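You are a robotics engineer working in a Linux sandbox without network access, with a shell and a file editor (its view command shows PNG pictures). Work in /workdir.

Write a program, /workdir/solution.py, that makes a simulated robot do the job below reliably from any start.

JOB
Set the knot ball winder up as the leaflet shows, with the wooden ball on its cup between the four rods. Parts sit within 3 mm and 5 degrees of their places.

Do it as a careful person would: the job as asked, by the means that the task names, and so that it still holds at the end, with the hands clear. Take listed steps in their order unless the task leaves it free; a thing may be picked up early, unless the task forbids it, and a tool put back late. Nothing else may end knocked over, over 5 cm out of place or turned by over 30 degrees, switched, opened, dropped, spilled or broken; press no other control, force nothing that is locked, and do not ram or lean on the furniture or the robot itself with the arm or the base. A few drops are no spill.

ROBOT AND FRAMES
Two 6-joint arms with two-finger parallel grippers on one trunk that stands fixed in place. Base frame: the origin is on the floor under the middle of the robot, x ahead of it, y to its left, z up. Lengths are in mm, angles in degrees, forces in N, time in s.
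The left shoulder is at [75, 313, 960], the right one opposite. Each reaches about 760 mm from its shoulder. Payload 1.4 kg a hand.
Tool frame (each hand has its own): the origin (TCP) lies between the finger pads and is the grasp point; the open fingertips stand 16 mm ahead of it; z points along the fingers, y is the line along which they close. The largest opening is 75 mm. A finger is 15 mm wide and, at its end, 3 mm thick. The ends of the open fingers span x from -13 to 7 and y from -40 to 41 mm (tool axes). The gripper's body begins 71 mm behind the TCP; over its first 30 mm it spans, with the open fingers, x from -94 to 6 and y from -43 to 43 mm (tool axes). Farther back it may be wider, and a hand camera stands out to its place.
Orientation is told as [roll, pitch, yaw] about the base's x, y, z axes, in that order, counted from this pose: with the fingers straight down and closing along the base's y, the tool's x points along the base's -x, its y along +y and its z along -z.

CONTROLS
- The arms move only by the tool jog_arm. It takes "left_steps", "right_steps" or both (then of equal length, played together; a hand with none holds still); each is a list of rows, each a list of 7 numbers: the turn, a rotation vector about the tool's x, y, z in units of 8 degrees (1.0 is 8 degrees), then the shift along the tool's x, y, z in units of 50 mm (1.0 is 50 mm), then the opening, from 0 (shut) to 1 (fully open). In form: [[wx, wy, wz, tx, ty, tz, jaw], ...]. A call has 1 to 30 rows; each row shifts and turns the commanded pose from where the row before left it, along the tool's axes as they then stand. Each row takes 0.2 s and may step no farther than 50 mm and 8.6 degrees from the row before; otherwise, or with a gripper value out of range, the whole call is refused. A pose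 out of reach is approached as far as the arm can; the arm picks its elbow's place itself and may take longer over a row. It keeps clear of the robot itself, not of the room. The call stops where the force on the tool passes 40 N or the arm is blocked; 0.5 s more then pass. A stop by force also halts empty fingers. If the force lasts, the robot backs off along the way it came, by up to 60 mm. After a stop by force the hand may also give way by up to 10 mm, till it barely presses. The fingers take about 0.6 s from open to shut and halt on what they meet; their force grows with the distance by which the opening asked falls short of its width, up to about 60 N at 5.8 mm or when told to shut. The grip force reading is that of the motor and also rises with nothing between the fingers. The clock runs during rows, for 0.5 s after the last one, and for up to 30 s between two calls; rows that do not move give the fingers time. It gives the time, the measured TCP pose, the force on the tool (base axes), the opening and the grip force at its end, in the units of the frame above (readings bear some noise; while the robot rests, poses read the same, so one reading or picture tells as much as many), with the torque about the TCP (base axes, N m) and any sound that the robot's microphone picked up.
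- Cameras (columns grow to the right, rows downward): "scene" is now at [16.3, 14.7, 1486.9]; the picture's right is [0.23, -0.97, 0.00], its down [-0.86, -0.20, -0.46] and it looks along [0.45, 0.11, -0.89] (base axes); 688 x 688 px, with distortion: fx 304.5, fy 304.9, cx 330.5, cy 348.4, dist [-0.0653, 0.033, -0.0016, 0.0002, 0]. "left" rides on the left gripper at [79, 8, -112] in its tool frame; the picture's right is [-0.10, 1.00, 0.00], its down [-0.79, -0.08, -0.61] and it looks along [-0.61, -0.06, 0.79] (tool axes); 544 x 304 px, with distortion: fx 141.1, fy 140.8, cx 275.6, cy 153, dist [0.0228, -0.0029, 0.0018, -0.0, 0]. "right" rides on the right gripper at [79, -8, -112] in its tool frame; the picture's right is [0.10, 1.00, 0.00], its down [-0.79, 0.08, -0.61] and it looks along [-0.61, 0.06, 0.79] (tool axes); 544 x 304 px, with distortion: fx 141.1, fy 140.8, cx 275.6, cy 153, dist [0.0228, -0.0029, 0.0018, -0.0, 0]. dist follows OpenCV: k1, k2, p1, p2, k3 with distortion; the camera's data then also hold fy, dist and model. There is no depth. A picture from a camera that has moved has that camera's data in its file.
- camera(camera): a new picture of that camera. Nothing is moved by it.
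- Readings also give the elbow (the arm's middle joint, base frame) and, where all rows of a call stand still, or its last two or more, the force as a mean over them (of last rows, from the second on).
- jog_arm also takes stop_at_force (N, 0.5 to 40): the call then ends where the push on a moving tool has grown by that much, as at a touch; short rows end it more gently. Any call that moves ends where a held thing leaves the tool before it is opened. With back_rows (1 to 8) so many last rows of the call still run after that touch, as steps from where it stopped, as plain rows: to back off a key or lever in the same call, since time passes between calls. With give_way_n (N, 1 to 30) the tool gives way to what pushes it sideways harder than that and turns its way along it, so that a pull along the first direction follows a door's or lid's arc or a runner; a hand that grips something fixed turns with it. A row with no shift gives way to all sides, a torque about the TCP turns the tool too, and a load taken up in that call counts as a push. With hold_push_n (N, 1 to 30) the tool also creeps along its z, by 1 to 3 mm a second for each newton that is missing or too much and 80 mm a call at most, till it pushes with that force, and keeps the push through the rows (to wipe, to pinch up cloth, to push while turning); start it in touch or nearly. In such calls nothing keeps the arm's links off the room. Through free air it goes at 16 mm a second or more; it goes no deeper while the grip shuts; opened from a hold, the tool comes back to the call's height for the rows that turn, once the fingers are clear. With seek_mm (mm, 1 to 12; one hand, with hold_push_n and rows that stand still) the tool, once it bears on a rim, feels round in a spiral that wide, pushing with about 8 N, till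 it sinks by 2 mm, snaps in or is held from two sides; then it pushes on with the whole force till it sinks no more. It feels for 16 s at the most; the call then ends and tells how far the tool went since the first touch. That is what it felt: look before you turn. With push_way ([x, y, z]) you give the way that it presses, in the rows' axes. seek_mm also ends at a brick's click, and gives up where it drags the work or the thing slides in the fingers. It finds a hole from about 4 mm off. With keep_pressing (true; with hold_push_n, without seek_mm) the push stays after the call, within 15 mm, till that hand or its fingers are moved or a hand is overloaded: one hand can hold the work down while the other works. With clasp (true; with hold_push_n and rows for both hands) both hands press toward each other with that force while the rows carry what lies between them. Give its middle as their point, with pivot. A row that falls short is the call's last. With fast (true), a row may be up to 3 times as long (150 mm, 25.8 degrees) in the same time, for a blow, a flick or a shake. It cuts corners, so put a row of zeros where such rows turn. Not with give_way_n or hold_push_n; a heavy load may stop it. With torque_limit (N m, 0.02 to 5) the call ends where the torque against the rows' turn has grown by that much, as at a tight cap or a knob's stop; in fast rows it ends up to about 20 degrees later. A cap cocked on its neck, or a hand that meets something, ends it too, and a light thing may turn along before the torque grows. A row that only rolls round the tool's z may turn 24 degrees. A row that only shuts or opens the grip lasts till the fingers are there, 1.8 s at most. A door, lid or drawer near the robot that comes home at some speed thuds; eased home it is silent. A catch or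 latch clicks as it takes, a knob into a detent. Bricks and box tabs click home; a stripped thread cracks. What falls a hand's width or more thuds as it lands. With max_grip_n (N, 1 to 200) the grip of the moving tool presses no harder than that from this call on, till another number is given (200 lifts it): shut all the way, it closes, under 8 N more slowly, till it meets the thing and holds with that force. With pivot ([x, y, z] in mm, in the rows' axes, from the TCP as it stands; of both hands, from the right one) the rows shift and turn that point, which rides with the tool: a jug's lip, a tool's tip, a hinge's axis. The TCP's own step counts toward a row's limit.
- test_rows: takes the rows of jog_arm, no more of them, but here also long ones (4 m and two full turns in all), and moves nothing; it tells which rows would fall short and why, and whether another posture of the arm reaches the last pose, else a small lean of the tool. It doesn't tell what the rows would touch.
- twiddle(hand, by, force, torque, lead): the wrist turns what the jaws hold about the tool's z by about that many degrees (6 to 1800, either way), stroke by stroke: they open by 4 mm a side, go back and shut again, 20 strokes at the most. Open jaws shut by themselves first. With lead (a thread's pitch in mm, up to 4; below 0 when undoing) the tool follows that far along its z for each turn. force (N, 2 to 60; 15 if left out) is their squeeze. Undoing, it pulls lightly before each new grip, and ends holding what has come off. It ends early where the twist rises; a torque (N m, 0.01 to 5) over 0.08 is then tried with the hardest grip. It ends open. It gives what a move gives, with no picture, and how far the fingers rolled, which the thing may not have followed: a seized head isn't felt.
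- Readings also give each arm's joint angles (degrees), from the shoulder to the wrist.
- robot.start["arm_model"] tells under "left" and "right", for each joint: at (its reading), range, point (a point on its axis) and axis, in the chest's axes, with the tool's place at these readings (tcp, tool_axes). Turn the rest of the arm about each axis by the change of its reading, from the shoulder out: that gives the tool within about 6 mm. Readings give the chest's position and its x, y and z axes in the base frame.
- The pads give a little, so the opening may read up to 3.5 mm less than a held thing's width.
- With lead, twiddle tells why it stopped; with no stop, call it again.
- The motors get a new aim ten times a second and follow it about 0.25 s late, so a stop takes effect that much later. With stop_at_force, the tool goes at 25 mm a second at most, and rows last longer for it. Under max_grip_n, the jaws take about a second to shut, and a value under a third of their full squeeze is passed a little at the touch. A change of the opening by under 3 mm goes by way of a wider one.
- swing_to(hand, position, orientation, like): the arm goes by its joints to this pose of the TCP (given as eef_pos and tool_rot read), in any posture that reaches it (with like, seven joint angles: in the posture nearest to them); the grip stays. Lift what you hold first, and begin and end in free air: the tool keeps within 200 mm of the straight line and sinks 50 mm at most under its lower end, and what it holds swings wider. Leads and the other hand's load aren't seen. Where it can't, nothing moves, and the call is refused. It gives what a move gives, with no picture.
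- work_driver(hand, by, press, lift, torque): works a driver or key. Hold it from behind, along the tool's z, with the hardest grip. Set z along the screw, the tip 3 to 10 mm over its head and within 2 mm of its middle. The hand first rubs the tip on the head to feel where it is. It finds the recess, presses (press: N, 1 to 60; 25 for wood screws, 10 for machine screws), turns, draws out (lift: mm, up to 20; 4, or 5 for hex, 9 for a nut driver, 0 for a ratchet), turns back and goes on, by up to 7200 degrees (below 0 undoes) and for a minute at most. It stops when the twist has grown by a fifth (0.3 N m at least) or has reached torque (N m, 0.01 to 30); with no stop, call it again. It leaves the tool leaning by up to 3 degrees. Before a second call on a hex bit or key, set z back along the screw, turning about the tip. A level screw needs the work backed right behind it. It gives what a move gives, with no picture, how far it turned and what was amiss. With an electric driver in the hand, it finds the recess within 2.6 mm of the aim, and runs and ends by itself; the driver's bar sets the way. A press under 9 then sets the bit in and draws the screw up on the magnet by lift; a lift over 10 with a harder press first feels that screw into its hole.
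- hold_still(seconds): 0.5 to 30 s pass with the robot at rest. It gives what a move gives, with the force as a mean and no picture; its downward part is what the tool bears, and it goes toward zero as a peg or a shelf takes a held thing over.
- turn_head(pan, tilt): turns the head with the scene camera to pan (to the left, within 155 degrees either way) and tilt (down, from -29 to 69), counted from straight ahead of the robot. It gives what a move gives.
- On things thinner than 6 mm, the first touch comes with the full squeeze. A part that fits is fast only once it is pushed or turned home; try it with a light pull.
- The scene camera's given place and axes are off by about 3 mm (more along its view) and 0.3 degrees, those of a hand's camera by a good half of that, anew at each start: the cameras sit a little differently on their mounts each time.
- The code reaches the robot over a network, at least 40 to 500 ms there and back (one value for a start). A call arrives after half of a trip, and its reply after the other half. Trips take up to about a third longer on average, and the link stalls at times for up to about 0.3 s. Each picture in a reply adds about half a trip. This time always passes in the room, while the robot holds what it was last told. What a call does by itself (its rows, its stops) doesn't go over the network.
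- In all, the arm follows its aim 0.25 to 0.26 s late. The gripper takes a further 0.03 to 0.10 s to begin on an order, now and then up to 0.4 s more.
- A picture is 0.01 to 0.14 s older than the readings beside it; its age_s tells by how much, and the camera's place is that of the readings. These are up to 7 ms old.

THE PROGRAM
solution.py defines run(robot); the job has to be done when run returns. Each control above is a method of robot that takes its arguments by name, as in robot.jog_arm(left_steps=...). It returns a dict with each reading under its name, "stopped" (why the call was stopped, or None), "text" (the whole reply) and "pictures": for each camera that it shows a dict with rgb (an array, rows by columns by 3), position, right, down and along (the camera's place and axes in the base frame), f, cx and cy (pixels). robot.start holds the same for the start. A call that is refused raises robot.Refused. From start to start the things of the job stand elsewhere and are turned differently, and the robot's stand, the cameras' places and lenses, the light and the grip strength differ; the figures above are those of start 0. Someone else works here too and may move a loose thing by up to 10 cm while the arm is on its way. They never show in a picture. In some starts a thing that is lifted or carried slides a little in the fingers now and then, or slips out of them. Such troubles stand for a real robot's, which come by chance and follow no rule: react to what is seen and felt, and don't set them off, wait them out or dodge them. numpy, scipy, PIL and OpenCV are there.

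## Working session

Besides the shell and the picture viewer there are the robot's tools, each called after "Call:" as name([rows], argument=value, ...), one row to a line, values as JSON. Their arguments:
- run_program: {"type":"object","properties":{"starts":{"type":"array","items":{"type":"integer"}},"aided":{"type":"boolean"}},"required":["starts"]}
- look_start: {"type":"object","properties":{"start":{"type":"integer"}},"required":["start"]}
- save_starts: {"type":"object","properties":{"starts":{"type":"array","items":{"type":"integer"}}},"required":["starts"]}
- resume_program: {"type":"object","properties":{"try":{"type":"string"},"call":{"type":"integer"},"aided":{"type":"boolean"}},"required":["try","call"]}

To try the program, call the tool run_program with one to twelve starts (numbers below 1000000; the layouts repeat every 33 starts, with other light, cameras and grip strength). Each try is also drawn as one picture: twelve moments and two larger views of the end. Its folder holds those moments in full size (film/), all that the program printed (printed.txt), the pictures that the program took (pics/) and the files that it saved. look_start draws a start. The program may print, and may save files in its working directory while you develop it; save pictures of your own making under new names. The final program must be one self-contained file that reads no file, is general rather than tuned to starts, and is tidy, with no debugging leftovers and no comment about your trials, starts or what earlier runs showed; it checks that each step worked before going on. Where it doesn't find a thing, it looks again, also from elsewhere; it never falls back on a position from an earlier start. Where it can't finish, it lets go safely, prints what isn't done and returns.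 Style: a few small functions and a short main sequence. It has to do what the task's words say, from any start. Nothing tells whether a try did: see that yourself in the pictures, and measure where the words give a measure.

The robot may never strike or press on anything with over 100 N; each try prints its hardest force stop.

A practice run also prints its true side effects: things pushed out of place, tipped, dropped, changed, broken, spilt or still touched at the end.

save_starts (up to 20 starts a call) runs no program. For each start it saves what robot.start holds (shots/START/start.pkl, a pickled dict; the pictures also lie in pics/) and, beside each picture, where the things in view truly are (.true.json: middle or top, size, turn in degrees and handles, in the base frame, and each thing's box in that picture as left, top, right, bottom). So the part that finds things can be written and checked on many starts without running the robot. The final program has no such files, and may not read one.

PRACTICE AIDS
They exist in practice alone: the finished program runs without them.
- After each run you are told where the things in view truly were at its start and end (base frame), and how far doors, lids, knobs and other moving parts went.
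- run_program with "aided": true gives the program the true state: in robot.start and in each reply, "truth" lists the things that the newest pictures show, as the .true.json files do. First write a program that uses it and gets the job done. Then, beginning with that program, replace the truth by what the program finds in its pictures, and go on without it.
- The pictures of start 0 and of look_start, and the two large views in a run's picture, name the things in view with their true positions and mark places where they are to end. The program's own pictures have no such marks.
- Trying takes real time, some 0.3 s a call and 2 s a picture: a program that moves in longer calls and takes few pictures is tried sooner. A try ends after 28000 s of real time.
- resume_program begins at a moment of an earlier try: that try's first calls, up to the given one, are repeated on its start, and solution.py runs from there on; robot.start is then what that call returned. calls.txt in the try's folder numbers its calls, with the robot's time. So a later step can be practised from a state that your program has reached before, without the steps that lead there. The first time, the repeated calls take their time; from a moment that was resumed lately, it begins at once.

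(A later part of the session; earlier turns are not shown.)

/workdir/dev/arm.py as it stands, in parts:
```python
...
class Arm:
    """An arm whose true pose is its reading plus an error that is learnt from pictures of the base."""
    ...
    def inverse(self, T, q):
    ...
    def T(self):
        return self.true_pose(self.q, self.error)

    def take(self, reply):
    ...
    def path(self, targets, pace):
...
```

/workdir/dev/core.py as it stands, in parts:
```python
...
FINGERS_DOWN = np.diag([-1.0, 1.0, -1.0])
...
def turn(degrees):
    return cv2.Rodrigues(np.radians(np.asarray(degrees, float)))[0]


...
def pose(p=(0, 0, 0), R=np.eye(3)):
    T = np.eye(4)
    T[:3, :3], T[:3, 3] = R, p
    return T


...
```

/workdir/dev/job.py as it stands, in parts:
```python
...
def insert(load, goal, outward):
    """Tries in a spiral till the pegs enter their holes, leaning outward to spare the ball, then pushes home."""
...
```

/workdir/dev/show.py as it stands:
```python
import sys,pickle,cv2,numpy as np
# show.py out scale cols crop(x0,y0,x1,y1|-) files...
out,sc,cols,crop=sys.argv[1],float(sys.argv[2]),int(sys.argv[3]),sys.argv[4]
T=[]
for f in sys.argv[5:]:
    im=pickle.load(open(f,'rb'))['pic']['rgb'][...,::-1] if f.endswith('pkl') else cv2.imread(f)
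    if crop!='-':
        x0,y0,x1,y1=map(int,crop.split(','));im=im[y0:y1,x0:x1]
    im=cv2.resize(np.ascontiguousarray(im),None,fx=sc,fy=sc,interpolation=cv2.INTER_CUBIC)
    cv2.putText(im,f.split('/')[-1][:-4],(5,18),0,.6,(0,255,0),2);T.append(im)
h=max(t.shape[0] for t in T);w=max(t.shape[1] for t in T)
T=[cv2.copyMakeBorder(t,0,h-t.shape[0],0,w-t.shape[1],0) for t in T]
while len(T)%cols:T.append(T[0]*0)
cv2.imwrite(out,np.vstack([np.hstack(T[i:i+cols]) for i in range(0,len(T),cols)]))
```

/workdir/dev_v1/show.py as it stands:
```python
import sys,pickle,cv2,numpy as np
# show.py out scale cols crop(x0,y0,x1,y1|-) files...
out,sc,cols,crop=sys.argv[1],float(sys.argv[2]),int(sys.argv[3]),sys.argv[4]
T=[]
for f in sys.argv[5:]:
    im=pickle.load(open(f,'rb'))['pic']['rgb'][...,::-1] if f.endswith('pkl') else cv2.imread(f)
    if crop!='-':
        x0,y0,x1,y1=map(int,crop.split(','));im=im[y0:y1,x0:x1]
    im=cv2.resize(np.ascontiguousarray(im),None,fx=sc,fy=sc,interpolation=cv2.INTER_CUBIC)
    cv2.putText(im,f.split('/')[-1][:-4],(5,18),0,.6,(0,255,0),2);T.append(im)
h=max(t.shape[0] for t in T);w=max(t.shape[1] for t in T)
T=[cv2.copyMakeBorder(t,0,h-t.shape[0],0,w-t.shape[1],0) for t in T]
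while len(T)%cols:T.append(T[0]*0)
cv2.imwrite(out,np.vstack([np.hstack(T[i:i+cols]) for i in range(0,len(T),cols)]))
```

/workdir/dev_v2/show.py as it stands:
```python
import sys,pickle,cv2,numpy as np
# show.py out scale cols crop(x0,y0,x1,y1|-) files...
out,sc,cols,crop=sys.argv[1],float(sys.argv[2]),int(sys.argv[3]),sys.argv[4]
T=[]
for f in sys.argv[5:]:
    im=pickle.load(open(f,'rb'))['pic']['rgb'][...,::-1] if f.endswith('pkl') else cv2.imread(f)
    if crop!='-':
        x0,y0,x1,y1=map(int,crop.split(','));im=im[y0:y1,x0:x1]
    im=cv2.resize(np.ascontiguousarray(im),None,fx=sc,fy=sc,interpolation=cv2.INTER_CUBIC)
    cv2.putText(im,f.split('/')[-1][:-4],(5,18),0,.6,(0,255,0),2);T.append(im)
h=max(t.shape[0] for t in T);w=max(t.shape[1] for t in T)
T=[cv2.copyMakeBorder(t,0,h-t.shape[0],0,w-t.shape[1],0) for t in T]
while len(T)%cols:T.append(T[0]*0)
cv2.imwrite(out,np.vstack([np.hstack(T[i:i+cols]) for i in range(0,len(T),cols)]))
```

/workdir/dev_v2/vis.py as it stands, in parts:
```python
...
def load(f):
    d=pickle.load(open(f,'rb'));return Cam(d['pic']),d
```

Call:
run_program(starts=[13,16,17,18,19,20,21,22,23,24,25,26], aided=true)

```text
start 13: the program ran to its end; ended at 608 s after 349 calls; force stops 0; side effects: none; picture: runs/021_start13/film.png
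truly, at the start (base frame, mm): winding rod middle [510.0, 186.0, 805.0], turned -100.0 degrees; winding rod middle [502.0, 139.0, 805.0], turned -100.0 degrees; winding rod middle [463.0, 194.0, 805.0], turned -100.0 degrees; winding rod middle [455.0, 147.0, 805.0], turned -100.0 degrees; cup post middle [495.0, -105.0, 761.0], turned -164.0 degrees; wooden ball middle [392.0, -239.0, 767.0], turned -85.0 degrees; keeper plate middle [480.0, -180.0, 753.0], turned -27.0 degrees; cord end fuser cord middle [379.0, 641.0, 760.0]; ball rest middle [392.0, -239.0, 746.0], turned -85.0 degrees; fuser plunger middle [230.0, 800.0, 886.0], slid to -0.0 (shut 0.0, open 22.0); cord end fuser middle [300.0, 800.0, 813.0], turned 180.0 degrees; rod block middle [459.0, 170.0, 751.0], turned -100.0 degrees; fuser power key middle [375.0, 830.0, 792.0], slid to -0.0 (shut 0.0, open 2.0)
truly, at the end (base frame, mm): winding rod middle [463.0, -17.0, 805.0], turned -80.0 degrees; winding rod middle [427.0, -53.0, 805.0], turned -101.0 degrees; winding rod middle [416.0, 296.0, 798.0], turned -80.0 degrees; winding rod middle [463.0, -53.0, 805.0], turned -120.0 degrees; cup post middle [445.0, -35.0, 768.0], turned -136.0 degrees; wooden ball middle [445.0, -35.0, 806.0], turned -68.0 degrees; keeper plate middle [480.0, -180.0, 753.0], turned -27.0 degrees; ball rest middle [392.0, -241.0, 746.0], turned -85.0 degrees; rod block middle [459.0, 170.0, 751.0], turned -99.0 degrees
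truly, parts that move: fuser plunger slides from 0 (shut) to 22 (open) mm: -0 at the start, -0 to -0 on the way, -0 at the end; fuser power key slides from 0 (shut) to 2 (open) mm: -0 at the start, -0 to -0 on the way, -0 at the end
real 798s cpu 158s

start 16: the program ran to its end; ended at 536 s after 379 calls; force stops 0; side effects: none; picture: runs/021_start16/film.png
truly, at the start (base frame, mm): winding rod middle [431.0, 188.0, 805.0], turned -124.0 degrees; winding rod middle [404.0, 149.0, 805.0], turned -124.0 degrees; winding rod middle [391.0, 215.0, 805.0], turned -124.0 degrees; winding rod middle [364.0, 175.0, 805.0], turned -124.0 degrees; cup post middle [492.0, 60.0, 761.0], turned -119.0 degrees; wooden ball middle [493.0, -74.0, 759.0], turned 31.0 degrees; keeper plate middle [463.0, -212.0, 753.0], turned 109.0 degrees; rod block middle [378.0, 195.0, 751.0], turned -124.0 degrees; ball rest middle [455.0, -135.0, 746.0], turned -90.0 degrees
truly, at the end (base frame, mm): winding rod middle [377.0, 33.0, 805.0], turned -149.0 degrees; winding rod middle [413.0, 33.0, 805.0], turned -160.0 degrees; winding rod middle [377.0, -3.0, 805.0], turned 151.0 degrees; winding rod middle [413.0, -3.0, 805.0], turned -140.0 degrees; cup post middle [395.0, 15.0, 768.0], turned -140.0 degrees; wooden ball middle [395.0, 15.0, 806.0], turned 51.0 degrees; keeper plate middle [395.0, 15.0, 861.0], turned 180.0 degrees; rod block middle [377.0, 195.0, 751.0], turned -124.0 degrees; ball rest middle [455.0, -135.0, 746.0], turned -90.0 degrees
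real 691s cpu 96s

start 17: the program ran to its end; ended at 527 s after 376 calls; force stops 0; side effects: none; picture: runs/021_start17/film.png
truly, at the start (base frame, mm): winding rod middle [533.0, 220.0, 805.0], turned -85.0 degrees; winding rod middle [537.0, 172.0, 805.0], turned -85.0 degrees; winding rod middle [486.0, 216.0, 805.0], turned -85.0 degrees; winding rod middle [489.0, 168.0, 805.0], turned -85.0 degrees; cup post middle [356.0, 169.0, 761.0], turned -9.0 degrees; wooden ball middle [515.0, -120.0, 759.0], turned 10.0 degrees; keeper plate middle [435.0, -258.0, 753.0], turned -58.0 degrees; ball rest middle [455.0, -135.0, 746.0], turned -90.0 degrees; rod block middle [488.0, 192.0, 751.0], turned -85.0 degrees; leaflet middle [699.0, 74.0, 873.0], turned -96.0 degrees
truly, at the end (base frame, mm): winding rod middle [377.0, -3.0, 805.0], turned -180.0 degrees; winding rod middle [377.0, 33.0, 805.0], turned -111.0 degrees; winding rod middle [413.0, -3.0, 805.0], turned -122.0 degrees; winding rod middle [413.0, 33.0, 805.0], turned -55.0 degrees; cup post middle [395.0, 15.0, 768.0], turned -88.0 degrees; wooden ball middle [395.0, 15.0, 806.0], turned 29.0 degrees; keeper plate middle [395.0, 15.0, 861.0], turned 0.0 degrees; rod block middle [486.0, 194.0, 751.0], turned -85.0 degrees; ball rest middle [455.0, -135.0, 746.0], turned -90.0 degrees
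real 777s cpu 125s

start 18: the program ran to its end; ended at 433 s after 340 calls; force stops 0; side effects: none; picture: runs/021_start18/film.png
truly, at the start (base frame, mm): winding rod middle [453.0, 177.0, 805.0], turned -115.0 degrees; winding rod middle [433.0, 134.0, 805.0], turned -115.0 degrees; winding rod middle [410.0, 197.0, 805.0], turned -115.0 degrees; winding rod middle [389.0, 154.0, 805.0], turned -115.0 degrees; cup post middle [517.0, 54.0, 761.0], turned 103.0 degrees; wooden ball middle [563.0, -88.0, 759.0], turned 87.0 degrees; keeper plate middle [371.0, -186.0, 753.0], turned -80.0 degrees; rod block middle [399.0, 176.0, 751.0], turned -115.0 degrees; ball rest middle [455.0, -135.0, 746.0], turned -90.0 degrees; leaflet middle [705.0, 56.0, 873.0], turned -84.0 degrees
truly, at the end (base frame, mm): winding rod middle [377.0, 33.0, 805.0], turned -140.0 degrees; winding rod middle [413.0, 33.0, 805.0], turned -140.0 degrees; winding rod middle [377.0, -3.0, 805.0], turned -130.0 degrees; winding rod middle [413.0, -3.0, 805.0], turned -130.0 degrees; cup post middle [395.0, 15.0, 768.0], turned 83.0 degrees; wooden ball middle [395.0, 15.0, 806.0], turned 119.0 degrees; keeper plate middle [395.0, 15.0, 861.0], turned -90.0 degrees; rod block middle [398.0, 174.0, 751.0], turned -115.0 degrees; ball rest middle [455.0, -135.0, 746.0], turned -90.0 degrees
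real 650s cpu 96s

start 19: the program ran to its end; ended at 514 s after 408 calls; force stops 0; side effects: none; picture: runs/021_start19/film.png
truly, at the start (base frame, mm): winding rod middle [496.0, 118.0, 805.0], turned -84.0 degrees; winding rod middle [501.0, 71.0, 805.0], turned -84.0 degrees; winding rod middle [448.0, 113.0, 805.0], turned -84.0 degrees; winding rod middle [453.0, 66.0, 805.0], turned -84.0 degrees; cup post middle [502.0, 180.0, 761.0], turned -110.0 degrees; wooden ball middle [474.0, -344.0, 759.0], turned 152.0 degrees; keeper plate middle [420.0, -197.0, 753.0], turned 111.0 degrees; cord end fuser plug middle [430.0, 503.0, 830.0], turned 180.0 degrees; fuser plunger middle [280.0, 750.0, 886.0], slid to -0.0 (shut 0.0, open 22.0); rod block middle [451.0, 89.0, 751.0], turned -84.0 degrees; cord end fuser cord middle [429.0, 591.0, 760.0]; ball rest middle [555.0, -235.0, 746.0], turned -90.0 degrees; cord end fuser middle [350.0, 750.0, 813.0], turned 180.0 degrees; fuser power key middle [425.0, 780.0, 792.0], slid to -0.0 (shut 0.0, open 2.0)
truly, at the end (base frame, mm): winding rod middle [520.0, 251.0, 746.0], turned 96.0 degrees; winding rod middle [500.0, 267.0, 754.0], turned 27.0 degrees; winding rod middle [441.0, 293.0, 746.0], turned -176.0 degrees; winding rod middle [524.0, 266.0, 755.0], turned -34.0 degrees; cup post middle [495.0, -85.0, 768.0], turned -141.0 degrees; wooden ball middle [495.0, -85.0, 806.0], turned -168.0 degrees; keeper plate middle [420.0, -197.0, 753.0], turned 111.0 degrees; rod block middle [449.0, 90.0, 751.0], turned -84.0 degrees; ball rest middle [555.0, -235.0, 746.0], turned -90.0 degrees
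truly, parts that move: fuser plunger slides from 0 (shut) to 22 (open) mm: -0 at the start, -0 to -0 on the way, -0 at the end; fuser power key slides from 0 (shut) to 2 (open) mm: -0 at the start, -0 to -0 on the way, -0 at the end
real 782s cpu 176s

start 20: the program ran to its end; ended at 437 s after 325 calls; force stops 0; side effects: none; picture: runs/021_start20/film.png
truly, at the start (base frame, mm): winding rod middle [347.0, 202.0, 805.0], turned -90.0 degrees; winding rod middle [347.0, 154.0, 805.0], turned -90.0 degrees; winding rod middle [299.0, 202.0, 805.0], turned -90.0 degrees; winding rod middle [299.0, 154.0, 805.0], turned -90.0 degrees; cup post middle [430.0, 330.0, 761.0], turned -31.0 degrees; wooden ball middle [453.0, -70.0, 759.0], turned 159.0 degrees; keeper plate middle [371.0, -280.0, 753.0], turned -69.0 degrees; rod block middle [299.0, 178.0, 751.0], turned -90.0 degrees; ball rest middle [405.0, -135.0, 746.0], turned -90.0 degrees; leaflet middle [629.0, 115.0, 873.0], turned -83.0 degrees
truly, at the end (base frame, mm): winding rod middle [327.0, 33.0, 805.0], turned -113.0 degrees; winding rod middle [327.0, -3.0, 805.0], turned -102.0 degrees; winding rod middle [363.0, -3.0, 805.0], turned -110.0 degrees; winding rod middle [363.0, 33.0, 805.0], turned -100.0 degrees; cup post middle [345.0, 15.0, 768.0], turned -72.0 degrees; wooden ball middle [345.0, 15.0, 806.0], turned 180.0 degrees; keeper plate middle [345.0, 15.0, 861.0], turned 1.0 degrees; rod block middle [299.0, 177.0, 751.0], turned -90.0 degrees; ball rest middle [405.0, -135.0, 746.0], turned -90.0 degrees
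real 638s cpu 94s

start 21: the program ran to its end; ended at 1852 s after 1144 calls; force stops 0; side effects: none; picture: runs/021_start21/film.png
truly, at the start (base frame, mm): winding rod middle [522.0, 180.0, 805.0], turned -67.0 degrees; winding rod middle [540.0, 136.0, 805.0], turned -67.0 degrees; winding rod middle [478.0, 162.0, 805.0], turned -67.0 degrees; winding rod middle [496.0, 117.0, 805.0], turned -67.0 degrees; cup post middle [562.0, 31.0, 761.0], turned 81.0 degrees; wooden ball middle [553.0, -23.0, 759.0], turned -82.0 degrees; keeper plate middle [333.0, -113.0, 753.0], turned 159.0 degrees; ball rest middle [455.0, -135.0, 746.0], turned -90.0 degrees; rod block middle [487.0, 140.0, 751.0], turned -67.0 degrees; leaflet middle [719.0, 62.0, 873.0], turned -86.0 degrees
truly, at the end (base frame, mm): winding rod middle [427.0, 276.0, 746.0], turned -112.0 degrees; winding rod middle [377.0, -3.0, 805.0], turned -153.0 degrees; winding rod middle [413.0, -3.0, 805.0], turned -100.0 degrees; winding rod middle [413.0, 33.0, 805.0], turned -41.0 degrees; cup post middle [395.0, 15.0, 768.0], turned 62.0 degrees; wooden ball middle [395.0, 15.0, 806.0], turned -72.0 degrees; keeper plate middle [333.0, -113.0, 753.0], turned 159.0 degrees; ball rest middle [455.0, -135.0, 746.0], turned -90.0 degrees; rod block middle [484.0, 141.0, 751.0], turned -66.0 degrees
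real 1758s cpu 200s

start 22: the program ran to its end; ended at 430 s after 307 calls; force stops 0; side effects: none; picture: runs/021_start22/film.png
truly, at the start (base frame, mm): winding rod middle [504.0, 178.0, 805.0], turned -103.0 degrees; winding rod middle [494.0, 131.0, 805.0], turned -103.0 degrees; winding rod middle [457.0, 189.0, 805.0], turned -103.0 degrees; winding rod middle [447.0, 142.0, 805.0], turned -103.0 degrees; cup post middle [518.0, 74.0, 761.0], turned -27.0 degrees; wooden ball middle [494.0, -15.0, 759.0], turned 105.0 degrees; keeper plate middle [413.0, -257.0, 753.0], turned 37.0 degrees; ball rest middle [455.0, -135.0, 746.0], turned -90.0 degrees; rod block middle [452.0, 165.0, 751.0], turned -103.0 degrees; leaflet middle [658.0, 101.0, 873.0], turned -91.0 degrees
truly, at the end (base frame, mm): winding rod middle [377.0, 33.0, 805.0], turned -130.0 degrees; winding rod middle [377.0, -3.0, 805.0], turned -89.0 degrees; winding rod middle [413.0, -3.0, 805.0], turned -130.0 degrees; winding rod middle [413.0, 33.0, 805.0], turned -130.0 degrees; cup post middle [395.0, 15.0, 768.0], turned -16.0 degrees; wooden ball middle [395.0, 15.0, 806.0], turned 85.0 degrees; keeper plate middle [396.0, 15.0, 861.0], turned 90.0 degrees; rod block middle [450.0, 164.0, 751.0], turned -103.0 degrees; ball rest middle [455.0, -135.0, 746.0], turned -90.0 degrees
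real 648s cpu 106s

start 23: the program ran to its end; ended at 521 s after 340 calls; force stops 0; side effects: none; picture: runs/021_start23/film.png
truly, at the start (base frame, mm): winding rod middle [524.0, 190.0, 805.0], turned -87.0 degrees; winding rod middle [526.0, 142.0, 805.0], turned -87.0 degrees; winding rod middle [476.0, 187.0, 805.0], turned -87.0 degrees; winding rod middle [478.0, 139.0, 805.0], turned -87.0 degrees; cup post middle [331.0, 233.0, 761.0], turned 168.0 degrees; wooden ball middle [529.0, -193.0, 759.0], turned 114.0 degrees; keeper plate middle [330.0, -184.0, 753.0], turned 30.0 degrees; rod block middle [477.0, 163.0, 751.0], turned -87.0 degrees; ball rest middle [455.0, -135.0, 746.0], turned -90.0 degrees; leaflet middle [675.0, 25.0, 873.0], turned -91.0 degrees
truly, at the end (base frame, mm): winding rod middle [377.0, -3.0, 805.0], turned -170.0 degrees; winding rod middle [377.0, 33.0, 805.0], turned -110.0 degrees; winding rod middle [413.0, -3.0, 805.0], turned -111.0 degrees; winding rod middle [413.0, 33.0, 805.0], turned -61.0 degrees; cup post middle [395.0, 15.0, 768.0], turned 137.0 degrees; wooden ball middle [395.0, 15.0, 806.0], turned 143.0 degrees; keeper plate middle [395.0, 15.0, 861.0], turned 90.0 degrees; rod block middle [475.0, 164.0, 751.0], turned -87.0 degrees; ball rest middle [455.0, -135.0, 746.0], turned -90.0 degrees
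real 678s cpu 95s

start 24: the program ran to its end; ended at 451 s after 368 calls; force stops 0; side effects: none; picture: runs/021_start24/film.png
truly, at the start (base frame, mm): winding rod middle [368.0, 165.0, 805.0], turned -87.0 degrees; winding rod middle [371.0, 117.0, 805.0], turned -87.0 degrees; winding rod middle [320.0, 162.0, 805.0], turned -87.0 degrees; winding rod middle [323.0, 115.0, 805.0], turned -87.0 degrees; cup post middle [435.0, 123.0, 761.0], turned -132.0 degrees; wooden ball middle [447.0, -253.0, 759.0], turned 43.0 degrees; keeper plate middle [309.0, -175.0, 753.0], turned -6.0 degrees; rod block middle [321.0, 139.0, 751.0], turned -87.0 degrees; ball rest middle [405.0, -185.0, 746.0], turned -90.0 degrees; leaflet middle [638.0, 13.0, 873.0], turned -99.0 degrees
truly, at the end (base frame, mm): winding rod middle [327.0, -17.0, 805.0], turned -110.0 degrees; winding rod middle [327.0, -53.0, 805.0], turned -101.0 degrees; winding rod middle [363.0, -53.0, 805.0], turned -121.0 degrees; winding rod middle [363.0, -17.0, 805.0], turned -100.0 degrees; cup post middle [345.0, -35.0, 768.0], turned -142.0 degrees; wooden ball middle [345.0, -35.0, 806.0], turned 74.0 degrees; keeper plate middle [345.0, -35.0, 861.0], turned 0.0 degrees; rod block middle [321.0, 137.0, 751.0], turned -88.0 degrees; ball rest middle [405.0, -185.0, 746.0], turned -90.0 degrees; cord end fuser cord middle [279.0, 641.0, 760.0]
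real 676s cpu 99s

start 25: the program ran to its end; ended at 499 s after 324 calls; force stops 0; side effects: none; picture: runs/021_start25/film.png
truly, at the start (base frame, mm): winding rod middle [477.0, 193.0, 805.0], turned -76.0 degrees; winding rod middle [488.0, 147.0, 805.0], turned -76.0 degrees; winding rod middle [430.0, 181.0, 805.0], turned -76.0 degrees; winding rod middle [442.0, 135.0, 805.0], turned -76.0 degrees; cup post middle [518.0, 255.0, 761.0], turned -104.0 degrees; wooden ball middle [498.0, -287.0, 759.0], turned -150.0 degrees; keeper plate middle [378.0, -176.0, 753.0], turned -1.0 degrees; rod block middle [436.0, 158.0, 751.0], turned -76.0 degrees; ball rest middle [505.0, -185.0, 746.0], turned -90.0 degrees
truly, at the end (base frame, mm): winding rod middle [463.0, -17.0, 805.0], turned -50.0 degrees; winding rod middle [427.0, -53.0, 805.0], turned -79.0 degrees; winding rod middle [416.0, 296.0, 798.0], turned -70.0 degrees; winding rod middle [463.0, -53.0, 805.0], turned -92.0 degrees; cup post middle [445.0, -35.0, 768.0], turned -135.0 degrees; wooden ball middle [445.0, -35.0, 806.0], turned -120.0 degrees; keeper plate middle [378.0, -176.0, 753.0], turned -1.0 degrees; rod block middle [434.0, 158.0, 751.0], turned -76.0 degrees; ball rest middle [505.0, -185.0, 746.0], turned -90.0 degrees
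real 739s cpu 143s

start 26: the program ran to its end; ended at 597 s after 391 calls; force stops 0; side effects: none; picture: runs/021_start26/film.png
truly, at the start (base frame, mm): winding rod middle [558.0, 126.0, 805.0], turned -107.0 degrees; winding rod middle [543.0, 80.0, 805.0], turned -107.0 degrees; winding rod middle [512.0, 140.0, 805.0], turned -107.0 degrees; winding rod middle [497.0, 94.0, 805.0], turned -107.0 degrees; cup post middle [553.0, -26.0, 761.0], turned -26.0 degrees; wooden ball middle [557.0, -143.0, 767.0], turned -61.0 degrees; keeper plate middle [476.0, -367.0, 753.0], turned 159.0 degrees; cord end fuser plug middle [380.0, 503.0, 830.0], turned 180.0 degrees; cord end fuser cord middle [379.0, 591.0, 760.0]; cord end fuser middle [300.0, 750.0, 813.0], turned 180.0 degrees; ball rest middle [557.0, -143.0, 746.0], turned -61.0 degrees; fuser power key middle [375.0, 780.0, 792.0], slid to -0.0 (shut 0.0, open 2.0); rod block middle [505.0, 117.0, 751.0], turned -107.0 degrees
truly, at the end (base frame, mm): winding rod middle [427.0, -103.0, 805.0], turned 170.0 degrees; winding rod middle [463.0, -67.0, 805.0], turned -140.0 degrees; winding rod middle [476.0, 309.0, 746.0], turned -74.0 degrees; winding rod middle [463.0, -104.0, 805.0], turned -121.0 degrees; cup post middle [445.0, -85.0, 768.0], turned -26.0 degrees; wooden ball middle [445.0, -85.0, 806.0], turned -51.0 degrees; keeper plate middle [476.0, -367.0, 753.0], turned 159.0 degrees; rod block middle [501.0, 117.0, 751.0], turned -108.0 degrees; cord end fuser cord middle [379.0, 591.0, 760.0]
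truly, parts that move: fuser power key slides from 0 (shut) to 2 (open) mm: -0 at the start, -0 to -0 on the way, -0 at the end
real 813s cpu 161s
```

```bash
cd /workdir; for s in 13 19 25 26; do dev/lg 021_start$s 3 140 | grep -E "==|STEP|plan|carry|Trouble|REFUSED|Error|place" | head -32; done
```

```text
== /workdir/runs/021_start13/out.txt
STEP cup post
 plan cup post left cost 5.8 pick -27/40 R591 put 1/40 R506
 carry 0 higher, 0 turns, wanted 12
STEP ball
 plan ball right cost 3.9 pick -0/20 R336 put -5/20 R465
 carry 0 higher, 0 turns, wanted 12
Trouble: the left arm was stopped: None
 carry 0 higher, 0 turns, wanted 12
STEP ball
 plan ball right cost 2.0 pick 3/25 R357 put -5/25 R465
 carry 0 higher, 0 turns, wanted 12
STEP rod
 plan rod left cost 4.0 pick -5/25 R413 put 1/25 R532
Trouble: there is no clear way for the rod
 carry 0 higher, 0 turns, wanted 12
STEP rod
 plan rod left cost 4.0 pick 1/25 R421 put 1/25 R532
 carry 20 higher, 1 turns, wanted 12
STEP rod
 plan rod left cost 7.7 pick 5/35 R460 put 48/35 R510
 carry 0 higher, 1 turns, wanted 12
STEP rod
 plan rod right cost 6.9 pick -4/40 R619 put 6/40 R439
 carry 0 higher, 1 turns, wanted 12
STEP rod
 plan rod right cost 28.8 pick 102/-12 R460 put -49/78 R455
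Trouble: the rod isn't where it was
STEP rod
 plan rod right cost 13.8 pick -5/25 R462 put -48/25 R462
Trouble: the fingers have missed the rod
STEP rod
== /workdir/runs/021_start19/out.txt
STEP cup post
 plan cup post left cost 5.5 pick 5/35 R454 put 1/35 R575
 carry 40 higher, 1 turns, wanted 12
STEP ball
 plan ball right cost 2.3 pick -4/25 R415 put 3/25 R485
 carry 0 higher, 0 turns, wanted 12
STEP rod
 plan rod left cost 6.2 pick 2/40 R425 put 1/40 R600
Trouble: there is no clear way for the rod
 carry 0 higher, 0 turns, wanted 12
STEP rod
 plan rod left cost 6.3 pick -4/40 R453 put 1/40 R600
Trouble: there is no clear way for the rod
 carry 0 higher, 0 turns, wanted 12
STEP rod
 plan rod left cost 6.4 pick -2/40 R467 put 1/40 R600
Trouble: there is no clear way for the rod
 carry 0 higher, 0 turns, wanted 12
STEP rod
 plan rod left cost 6.5 pick 3/40 R491 put 1/40 R600
Trouble: there is no clear way for the rod
 carry 0 higher, 0 turns, wanted 12
STEP rod
 plan rod left cost 26.2 pick 71/-6 R412 put 1/84 R592
Trouble: the rod isn't where it was
STEP rod
Trouble: no hand can take the fallen rod
STEP rod
 plan rod left cost 6.6 pick -14/24 R327 put -75/24 R459
 carry 0 higher, 0 turns, wanted 12
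STEP rod
== /workdir/runs/021_start25/out.txt
STEP cup post
 plan cup post left cost 2.7 pick -4/25 R460 put 1/25 R510
 carry 0 higher, 1 turns, wanted 12
STEP ball
 plan ball right cost 2.4 pick -1/25 R442 put -4/25 R466
 carry 0 higher, 0 turns, wanted 12
STEP rod
 plan rod left cost 4.0 pick 12/25 R388 put 1/25 R535
Trouble: there is no clear way for the rod
 carry 0 higher, 0 turns, wanted 12
STEP rod
 plan rod left cost 4.0 pick -3/25 R416 put 1/25 R535
 carry 0 higher, 1 turns, wanted 12
STEP rod
 plan rod left cost 7.5 pick -2/35 R429 put 48/35 R513
 carry 0 higher, 1 turns, wanted 12
STEP rod
 plan rod right cost 6.8 pick -2/40 R615 put 6/40 R440
 carry 0 higher, 1 turns, wanted 12
STEP rod
Trouble: no hand can take the fallen rod
STEP rod
 plan rod left cost 11.6 pick 43/35 R514 put 1/35 R484
Trouble: the fingers have missed the rod
STEP rod
Trouble: no hand can take the fallen rod
STEP rod
Trouble: no hand can take the fallen rod
STEP rod
Trouble: no hand can take the fallen rod
STEP rod
== /workdir/runs/021_start26/out.txt
STEP cup post
 plan cup post right cost 3.1 pick 1/30 R560 put 1/30 R437
 carry 0 higher, 0 turns, wanted 12
STEP ball
 plan ball right cost 4.7 pick 3/20 R519 put 1/20 R438
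 carry 0 higher, 0 turns, wanted 12
STEP rod
 plan rod left cost 5.1 pick 2/30 R475 put 5/30 R566
Trouble: there is no clear way for the rod
 carry 0 higher, 0 turns, wanted 12
STEP rod
 plan rod left cost 5.1 pick -2/30 R479 put 5/30 R566
 carry 0 higher, 1 turns, wanted 12
STEP rod
 plan rod right cost 7.9 pick 5/40 R610 put -20/40 R462
 carry 0 higher, 0 turns, wanted 12
STEP rod
 plan rod left cost 8.6 pick 1/35 R522 put -53/35 R543
 carry 0 higher, 1 turns, wanted 12
STEP rod
Trouble: no hand can take the fallen rod
STEP rod
 plan rod right cost 28.5 pick 108/-21 R452 put -44/69 R424
Trouble: the rod isn't where it was
STEP rod
Trouble: no hand can take the fallen rod
STEP rod
Trouble: no hand can take the fallen rod
STEP rod
 plan rod right cost 9.4 pick -56/24 R522 put 76/24 R342
Trouble: the rod isn't where it was
```

```bash
cd /workdir && dev/lg 021_start21 3 140 | head -75; for s in 16 17 18 20 22 23 24; do dev/lg 021_start$s 3 140 | grep -E "==|Trouble|REFUSED|Error|peck [2-9]"; done
```

```text
== /workdir/runs/021_start21/out.txt
STEP cup post
 plan cup post left cost 3.3 pick 8/30 R561 put 1/30 R433
 #30 gripped 20.5 [0.3 0.7 -0.6]
 carry 0 higher, 0 turns, wanted 12
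 stand by cost 8.3 across 96 gap 46 hind 0.0 [-40, 230, 150]
 #54 peck 0 [0.2 -0.6 3.8] [0.1 0.6 -7.3] [-0.1 -0.3 0.9]
 pressed [0.6 -0.1 0.2 -0.1 -0.2 0 ] [-2.7 1.5 4.7]
STEP ball
 plan ball right cost 3.1 pick 0/30 R558 put -3/30 R455
 #79 gripped 36.0 [-0.4 -0.2 0.6]
 carry 0 higher, 0 turns, wanted 12
 stand by cost 8.2 across -92 gap 41 hind 0.0 [40, 230, 200]
 set down [1.3 1 0.5 0.3 -0.1 -0.1] [-0.8 -1.1 2.4]
STEP rod
 plan rod left cost 4.0 pick 10/25 R434 put 1/25 R459
 #125 gripped 10.8 [-0.3 0.5 -0.1]
 carry 0 higher, 0 turns, wanted 12
 stand by cost 9.2 across 92 gap 40 hind 0.4 [-40, 230, 100]
 #142 peck 0 [0 0.6 3 ] [-1 0.3 -4.9] [-1.5 1.5 -0.1]
 pressed [-0.9 -0.5 -0.6 0.1 0 -0.1] [-2.2 2.1 2.7]
STEP rod
 plan rod left cost 7.3 pick 5/35 R465 put 48/35 R437
 #167 gripped 10.5 [-1.1 0.2 0.1]
 carry 0 higher, 0 turns, wanted 12
 stand by cost 13.3 across 94 gap 47 hind 4.5 [-40, 230, 150]
 #194 peck 0 [-1.1 -0.4 3.7] [-0.3 0.4 -5.1] [-0.6 0.2 1.3]
 pressed [0.1 0.1 0.5 -0.2 0.1 -0.2] [1.3 -2 4 ]
STEP rod
 plan rod left cost 8.0 pick -3/35 R470 put -57/35 R434
 #219 gripped 10.5 [0.7 -0.2 1.1]
 carry 0 higher, 1 turns, wanted 12
 stand by cost 11.6 across 120 gap 43 hind 1.4 [40, 230, 150]
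 #247 peck 0 [-1.7 2.5 3 ] [-3.1 2.1 -0.5] [1.2 0.7 3.5]
 #258 peck 1 [-0.4 0.1 4.1] [-2.3 0.1 -0.1] [1.6 -0.2 1.8]
 #278 peck 2 [-0.1 0.6 3.6] [-2.1 0.6 0 ] [-0.2 0.4 3.3]
 #299 peck 3 [-0.5 2.2 3.5] [-1.3 1 0 ] [-1 1.2 4.6]
 #310 peck 4 [-0.6 1.3 5 ] [-3 3.6 -0.1] [0.4 0.4 3.8]
 #333 peck 5 [-1.2 -0.7 3.6] [-3.2 -0.4 -0.4] [0.6 -0.9 1.7]
 #352 peck 6 [0.5 1.9 4.5] [-1.6 2.7 -0.3] [3 -2 5.1]
 #373 peck 7 [-3.3 1.2 3.1] [-5.5 1.7 0.2] [1.3 0 4.5]
 #394 peck 8 [0 0 3.9] [-1.6 1.9 0 ] [0.1 -0.3 3.7]
 #415 peck 9 [-2.9 4.3 4.3] [-5.9 5 0.4] [-1.2 1.1 2.1]
 #438 peck 10 [-3.7 -0.9 3.3] [-6.1 1.8 0.1] [-1 -0.1 3.2]
 #459 peck 11 [-0.6 4.4 4 ] [-2.7 5.9 0 ] [-2.8 0.7 3.8]
 #480 peck 12 [-5 2.8 4.9] [-7.9 5.8 0.1] [-2 0.7 3.4]
 #501 peck 13 [-3.8 2.3 2 ] [-3.3 -1.5 0 ] [3.4 -1.2 2.7]
 #522 peck 14 [-2.8 4 4.5] [-3.9 6.9 -0.2] [-0.5 -0.4 3.8]
 #545 peck 15 [-2.8 2.9 4.5] [-4.9 4.4 0.2] [-0.8 0.7 3.1]
 #566 peck 16 [-2.6 3.7 4.7] [-4.7 3 0.4] [1.2 0.5 1.8]
 #587 peck 17 [-3.6 4.9 5 ] [-5 4.9 0.2] [-0.1 0.5 2.9]
 #608 peck 18 [-1.7 1.6 5.2] [-5.5 3.3 0.1] [-3.4 1.6 3.8]
 #629 peck 19 [-0.9 2.2 5.3] [-4.1 5.7 0 ] [0.3 -0.9 3.4]
 #652 peck 20 [-3.4 2 5.2] [-6.5 5 -0.1] [-0.7 0.5 2.9]
 #673 peck 21 [-0.8 -0.5 5.5] [-3.6 3.1 -0.1] [-0.3 0.7 3.5]
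 #694 peck 22 [-1.1 5.1 5.2] [-5.2 6.7 0.1] [0.7 -0.2 3.2]
 #715 peck 23 [-3.7 -0.3 5.6] [-6.3 4.2 0.2] [1.6 -1.3 3.8]
 #736 peck 24 [-1 2.9 4.4] [-2.4 5.3 0.3] [2.2 -1.9 4 ]
 #759 peck 25 [-4.4 4.5 4.4] [-6.6 4.6 0 ] [-0.1 -0.5 3.4]
 #780 peck 26 [-0.2 0.9 4.8] [-3.4 1.9 -0.2] [-3.8 2.9 1.6]
 #801 peck 27 [-1.2 4.6 6.3] [-4.8 7.1 0.1] [-0.4 0.7 2.6]
 #822 peck 28 [-5.8 2 4.7] [-9.1 4.4 0 ] [-1.9 2.2 2.5]
 #843 peck 29 [0.3 1.8 5.5] [-2.7 3.4 -0.2] [-2.5 1.3 2.1]
Trouble: the rod doesn't go in
 carry 0 higher, 0 turns, wanted 3
 set down [-5.7 2.5 -1.8 0.2 0.6 0 ] [-0.9 0.2 0.5]
STEP rod
 plan rod left cost 8.2 pick 2/35 R499 put -57/35 R434
 #877 gripped 10.8 [-2.2 2.5 3.4]
 carry 0 higher, 1 turns, wanted 12
 stand by cost 11.6 across 119 gap 43 hind 1.4 [40, 230, 150]
 #905 peck 0 [-2.5 2.6 7 ] [-5.6 4.2 0 ] [1.4 -0.5 2.6]
 #926 peck 1 [-1.8 2.6 6.6] [-4.9 5.2 0.3] [0.7 -0.1 2.3]
 #947 peck 2 [-2.8 2.4 5.6] [-6 5.4 0.2] [-2.2 1.1 2.3]
 #968 peck 3 [-0.1 2.8 6.1] [-3.2 2 0.1] [1.4 -0.6 0.7]
== /workdir/runs/021_start16/out.txt
 #167 peck 2 [0.8 -0.9 4 ] [2.2 -2.7 -0.4] [-2.4 3.1 2.3]
 #178 peck 3 [-0.3 0.8 2.5] [1.2 -1.4 -0.2] [-0.9 1.8 1.4]
 #187 peck 4 [-0.6 -1 3.6] [0.9 -2.7 -0.5] [-1.5 1.4 2.9]
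 #210 peck 5 [1.3 0.1 1.6] [-0.4 0.9 -6.5] [-3.5 3.2 -0.2]
== /workdir/runs/021_start17/out.txt
Trouble: the cup post isn't where it was
== /workdir/runs/021_start18/out.txt
Trouble: the keeper isn't where it was
== /workdir/runs/021_start20/out.txt
== /workdir/runs/021_start22/out.txt
== /workdir/runs/021_start23/out.txt
 #327 peck 2 [1.1 0.3 2.9] [0.3 0.3 -7.1] [-0.1 0.6 0 ]
== /workdir/runs/021_start24/out.txt
```

```bash
cd /workdir && dev/lg 021_start13 9 400 | grep -B4 -A1 "was stopped" | cut -c1-420; dev/lg 021_start21 5 170 | awk '/#219 gripped/{f=1} f{print; n++} n>34{exit}'; python3 - <<'E'
import pickle,numpy as np
np.set_printoptions(precision=1,suppress=True,linewidth=200)
L=pickle.load(open('/workdir/runs/021_start21/log.pkl','rb'))
for i in range(880,906):
    n,kw,r=L[i]
    if n=='jog_arm' and 'left_steps' in kw: print(i,len(kw['left_steps']),np.array(r['left_eef_pos']),np.array(r['left_joint angles']),np.array(r['left_contact_force']),np.array(r['left_ft_torque'])*10)
E
```

```text
 #72 gripped 36.3 [0.7 -0.7 -1.3]
 carry 0 higher, 0 turns, wanted 12
 stand by cost 8.7 across -82 gap 42 hind 0.0 [-40, 230, 200]
 #77 jog_arm: left hand out of reach, approached as far as the arm can: row 19 (row 19: the arm would meet the other arm; short by 6.0 mm and 2.0 degrees)
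Trouble: the left arm was stopped: None
 carry 0 higher, 0 turns, wanted 12
 #219 gripped 10.5 [0.7 -0.2 1.1]
 carry 0 higher, 1 turns, wanted 12
 stand by cost 11.6 across 120 gap 43 hind 1.4 [40, 230, 150]
 #227 watch b0.92/63 b0.84/84 side 0.88/39 [1 -0.9 0.4 0.8 -0.6] own 0.73/42 [-1.3 -0.3 -0.5 -0.3 1 ] err [-0.4 -0.9 0.2] tilt 1/1
 #230 watch b0.93/82 b0.84/81 side 0.68/40 [0 0.1 0.1 0 0 ] own 0.81/29 [-0.2 -0.1 0 -0.1 0 ] err [-0.1 -1 -0.2] tilt 5/5
 settle 3 [0.5 -0.8 0.6]
 #236 watch b0.93/81 b0.84/84 side 0.81/40 [-0.4 0 -0.3 0 0.1] own 0.73/26 [0.3 0.1 -0.1 0 -0.1] err [-0.7 -1 -0.6] tilt 5/5
 settle 3 [2.3 -1.7 1.4]
 #242 watch b0.92/82 b0.82/83 side 0.70/40 [0 0 -0.1 0.1 0 ] own 0.78/28 [0.6 0.1 0 0.1 -0.3] err [-0.7 -0.1 -0.7] tilt 5/5
 settle 3 [1.7 -2.5 1 ]
 #247 peck 0 [-1.7 2.5 3 ] [-3.1 2.1 -0.5] [1.2 0.7 3.5]
 #251 watch b0.93/79 b0.80/83 side 0.76/40 [0.2 0.8 0.3 0.5 -0.1] own 0.71/29 [-0.1 0 -0.1 0 0 ] err [0 -0.2 0.2] tilt 5/5
 settle 3 [0.2 -0.4 -0.1]
 #257 watch b0.93/79 b0.81/85 side 0.81/39 [0.2 -0.1 0.3 -0.2 -0.1] own 0.72/24 [-0.1 0 -0.1 0 0 ] err [0 -0.4 -0.1] tilt 5/5
 #258 peck 1 [-0.4 0.1 4.1] [-2.3 0.1 -0.1] [1.6 -0.2 1.8]
 #262 watch b0.91/78 b0.79/86 side 0.71/40 [0.1 -0.1 0.2 0 0 ] own 0.73/29 [-0.4 -0.1 0 -0.1 0.2] err [-0.3 -0.6 0 ] tilt 5/4
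 settle 3 [1.3 -1.1 0.1]
 #268 watch b0.93/79 b0.84/82 side 0.78/39 [0 -0.3 0.1 -0.2 0 ] own 0.68/28 [0.1 0.1 -0.2 0 0 ] err [-0.4 -1.3 0.5] tilt 5/4
 settle 3 [0.5 -0.2 -0.4]
 #273 watch b0.93/79 b0.86/84 side 0.82/40 [0.2 0.1 0.3 0 -0.1] own 0.79/25 [0 0 -0.1 0 0 ] err [-0.1 -1.1 0.1] tilt 5/5
 settle 3 [-0.4 -1.1 0.4]
 #278 peck 2 [-0.1 0.6 3.6] [-2.1 0.6 0 ] [-0.2 0.4 3.3]
 #282 watch b0.93/78 b0.80/83 side 0.79/39 [0.3 -0.2 0.4 0 -0.1] own 0.72/27 [0 0.1 -0.2 0 0.1] err [-0.7 -0.6 0.4] tilt 5/5
 settle 3 [1.9 -1.3 0.1]
 #288 watch b0.93/80 b0.82/81 side 0.78/40 [0.2 -0.1 0.2 0.1 0 ] own 0.65/28 [0 0.1 -0.2 0 0 ] err [-0.6 -0.6 0.5] tilt 5/5
 settle 3 [1.6 -2 1 ]
 #294 watch b0.91/83 b0.86/81 side 0.75/39 [0.1 -0.1 0.2 0 0 ] own 0.76/24 [-0.1 0.1 -0.2 0 0 ] err [-0.4 -1.2 -0.3] tilt 5/5
 settle 3 [1.6 -2.1 0.5]
 #299 peck 3 [-0.5 2.2 3.5] [-1.3 1 0 ] [-1 1.2 4.6]
 #303 watch b0.92/80 b0.82/85 side 0.67/40 [0.1 0.2 0 0.3 0 ] own 0.69/28 [-0.2 0 -0.2 0 0.1] err [0.1 -0.8 -0.4] tilt 5/5
 settle 1 [-0.1 -0.8 -1.1]
 #306 watch b0.93/79 b0.81/85 side 0.75/39 [0.2 0 0.2 0.1 -0.1] own 0.67/27 [-0.4 0 -0.2 0 0.1] err [-0.6 -0.8 -0.1] tilt 5/5
 settle 1 [0.3 0.6 -1.2]
 #309 watch b0.94/79 b0.82/84 side 0.82/40 [0.2 0 0.2 0.1 -0.1] own 0.73/24 [0 0 -0.1 0 0 ] err [-0.4 -1.4 -0.2] tilt 5/5
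 #310 peck 4 [-0.6 1.3 5 ] [-3 3.6 -0.1] [0.4 0.4 3.8]
880 24 [361.1  -1.9 880.2] [ 38.   29.    0.   92.3  43.9  60.  -53.5] [-0.6  0.   0.1] [0.3 0.4 0.4]
886 6 [368.8   9.5 861.1] [ 37.8  28.9   0.   96.4  39.1  64.  -55.2] [ 1.7 -0.8 -0.9] [-0.3  0.3  0. ]
889 2 [369.7   8.5 860.8] [ 37.8  29.    0.   96.4  38.8  64.  -55.2] [-1.7  0.3  0.1] [-0.3  0.4  0.1]
890 2 [369.4   7.7 861. ] [ 37.9  28.9   0.   96.5  38.6  64.  -55.2] [ 3.1 -1.8  0.2] [ 0.3  1.  -0.8]
891 2 [369.8   8.2 860.6] [ 37.8  29.    0.   96.5  38.6  64.  -55.2] [-0.3 -0.1 -1.4] [-0.1  0.5 -0.1]
892 2 [369.7   8.2 860.7] [ 37.8  29.    0.   96.5  38.6  64.  -55.2] [ 0.9 -1.   1. ] [0.4 0.6 0. ]
895 2 [369.3   7.9 860.5] [ 37.9  29.    0.   96.5  38.6  64.  -55.2] [ 1.2  0.4 -0.7] [-0.3  0.2 -0.8]
896 2 [369.4   8.  860.5] [ 37.9  29.    0.   96.5  38.6  64.  -55.2] [ 0.8 -0.1 -0.6] [-0.4  0.4 -0.6]
897 2 [369.4   7.9 860.5] [ 37.9  29.    0.   96.5  38.6  64.  -55.2] [-0.2 -0.3  0.3] [0.2 0.6 0.1]
898 2 [369.3   7.8 860.4] [ 37.9  29.    0.   96.5  38.6  64.  -55.2] [0.8 0.1 1.2] [0.1 0.5 0. ]
901 2 [369.4   7.9 860.4] [ 37.9  29.    0.   96.5  38.6  64.  -55.2] [-0.2  0.3  0.1] [ 0.   0.3 -0.5]
902 2 [369.4   7.8 860.3] [ 37.9  29.    0.   96.5  38.6  64.  -55.2] [ 0.1  0.1 -0.3] [-0.3  0.1 -0.3]
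903 2 [369.6   7.8 860.4] [ 37.9  29.    0.   96.5  38.5  64.  -55.2] [-1.4  0.1 -0.2] [-0.3  0.2  0.4]
904 2 [369.6   7.5 860.3] [ 37.9  29.    0.   96.5  38.5  64.  -55.1] [-0.9  1.4  0. ] [-0.3  0.4 -0.1]
905 7 [367.    8.8 853.4] [ 38.   29.2   0.   97.8  37.2  64.1 -54.9] [ 1.4 -0.5  2.6] [ 0.6  0.9 -0.7]
```

```bash
cd /workdir && ls runs/021_start21/p90[0-4]*; python3 dev/show.py /tmp/a.png 2 1 - $(ls runs/021_start21/p90[0-4]*png | tail -2)
```

```text
runs/021_start21/p900_right.png
```

View /tmp/a.png

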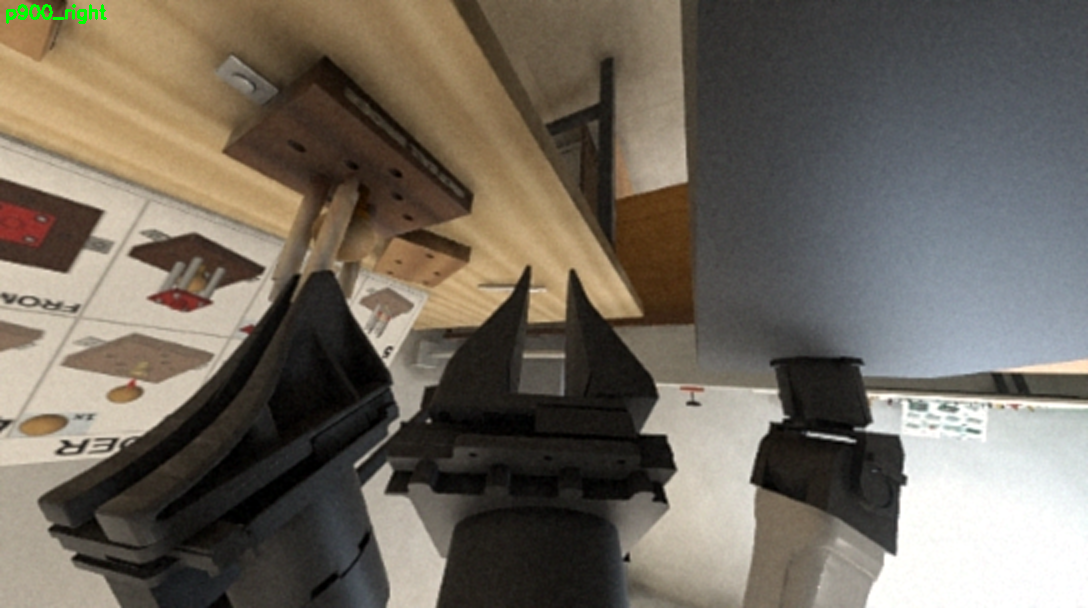

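```bash
cd /workdir && cat > dev/fric.py <<'E'
import sys;sys.path.insert(0,'/workdir/dev')
import pickle,glob,harness
from arm import *
def data(d):
    L=pickle.load(open(d+'/log.pkl','rb'))
    class R: start=L[0][2]
    A={h:Arm(R,h) for h in('left','right')};out={h:[] for h in A}
    for i,(n,kw,r) in enumerate(L[1:],1):
        if isinstance(r,tuple):continue
        if n=='swing_to':
            a=A[kw['hand']];a.take(r);a.command=pose(kw['position'],Rotation.from_euler('xyz',kw['orientation'],degrees=True).as_matrix()@FINGERS_DOWN)
        if n=='jog_arm':
            k=[k for k in kw if k.endswith('_steps')][0];a=A[k[:-6]];q0=a.q.copy();P=[]
            for row in kw[k]:
                a.command=a.command@pose(np.array(row[3:6])*50,turn(np.array(row[:3])*8));P.append(a.command)
            a.take(r)
            aims=[a.inverse(T,a.q)[0] for T in P[-2:]]
            if len(aims)==2: out[a.hand].append(np.r_[i,len(P),q0,a.q,aims[0],aims[1],a.width,a.T[:3,3]])
    return {h:np.array(v) for h,v in out.items()}
if __name__=='__main__':
    D={d:data(d) for d in sorted(glob.glob(sys.argv[1]))};pickle.dump(D,open('/tmp/fric.pkl','wb'))
E
python3 dev/fric.py 'runs/02[01]_*' && python3 - <<'E'
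import pickle,numpy as np
np.set_printoptions(precision=2,suppress=True,linewidth=200)
D=pickle.load(open('/tmp/fric.pkl','rb'))
for d,v in D.items():
  for h,X in v.items():
    if h=='right' and not d.endswith('21'):continue
    q0,q,a0,a1=X[:,2:8],X[:,8:14],X[:,14:20],X[:,20:26]
    s=np.sign(a0-a1);dq=q-q0
    up=[];dn=[]
    for j in range(6):
        m=(np.abs(dq[:,j])>0.25)&(np.abs(dq[:,j])<6)&(np.sign(dq[:,j])==s[:,j])&(X[:,1]<12)
        r=(a0-q)[:,j]
        up.append(np.median(r[m&(s[:,j]>0)]));dn.append(np.median(r[m&(s[:,j]<0)]))
    up,dn=np.array(up),np.array(dn)
    print(d[5:],h[0],'band',(up-dn)/2,'mid',(up+dn)/2)
E
```

```text
020_start13 l band [0.22 1.09 0.65 0.77 0.41 0.37] mid [ 0.02 -0.32  0.34 -0.47 -0.07  0.02]
020_start14 l band [0.41 1.15 0.53 0.55 0.37 0.32] mid [-0.03 -0.11 -0.21  0.08  0.02  0.02]
020_start15 l band [0.25 0.82 0.82 0.84 0.42 0.33] mid [ 0.05 -0.22  0.03 -0.13 -0.04  0.02]
020_start3 l band [0.24 1.03 0.55 0.57 0.49 0.31] mid [-0.01 -0.2   0.02 -0.19  0.05  0.01]
020_start8 l band [0.13 0.95 0.62 0.48 0.36 0.3 ] mid [-0.04 -0.21 -0.14 -0.1  -0.04 -0.05]
021_start13 l band [0.26 1.04 0.67 0.76 0.42 0.41] mid [ 0.15 -0.23 -0.06 -0.15  0.08 -0.04]
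021_start16 l band [0.25 1.07 0.54 0.52 0.44 0.32] mid [-0.05 -0.11  0.14 -0.31 -0.11 -0.14]
021_start17 l band [0.26 0.99 0.58 0.52 0.39 0.28] mid [ 0.11  0.05 -0.22 -0.21  0.08  0.06]
021_start18 l band [0.19 0.95 0.65 0.52 0.48 0.27] mid [-0.09  0.   -0.29 -0.01 -0.15 -0.1 ]
021_start19 l band [0.34 1.07 0.61 0.56 0.49 0.39] mid [-0.05 -0.03 -0.16 -0.13 -0.16 -0.25]
021_start20 l band [0.14 0.83 0.64 0.42 0.68 0.35] mid [-0.11 -0.2  -0.35  0.05 -0.08 -0.08]
021_start21 l band [0.2  0.98 0.55 0.55 0.46 0.27] mid [-0.    0.66 -0.68 -0.09 -0.04 -0.02]
021_start21 r band [0.2  1.25 0.48 0.26 0.35 0.36] mid [ 0.02 -0.04 -0.18 -0.46  0.02 -0.07]
021_start22 l band [0.28 1.03 0.76 0.58 0.63 0.32] mid [-0.04 -0.   -0.42  0.04 -0.15 -0.12]
021_start23 l band [0.15 1.04 0.73 0.67 0.5  0.38] mid [ 0.01 -0.26  0.03 -0.43 -0.15 -0.  ]
021_start24 l band [0.31 0.95 0.64 0.64 0.37 0.26] mid [-0.05 -0.4   0.06 -0.   -0.01 -0.02]
021_start25 l band [0.17 1.   0.64 0.39 0.43 0.28] mid [ 0.09 -0.09 -0.07 -0.14 -0.02 -0.04]
021_start26 l band [0.18 1.04 0.53 0.18 0.43 0.28] mid [-0.04 -0.14 -0.03 -0.49 -0.14 -0.11]
```

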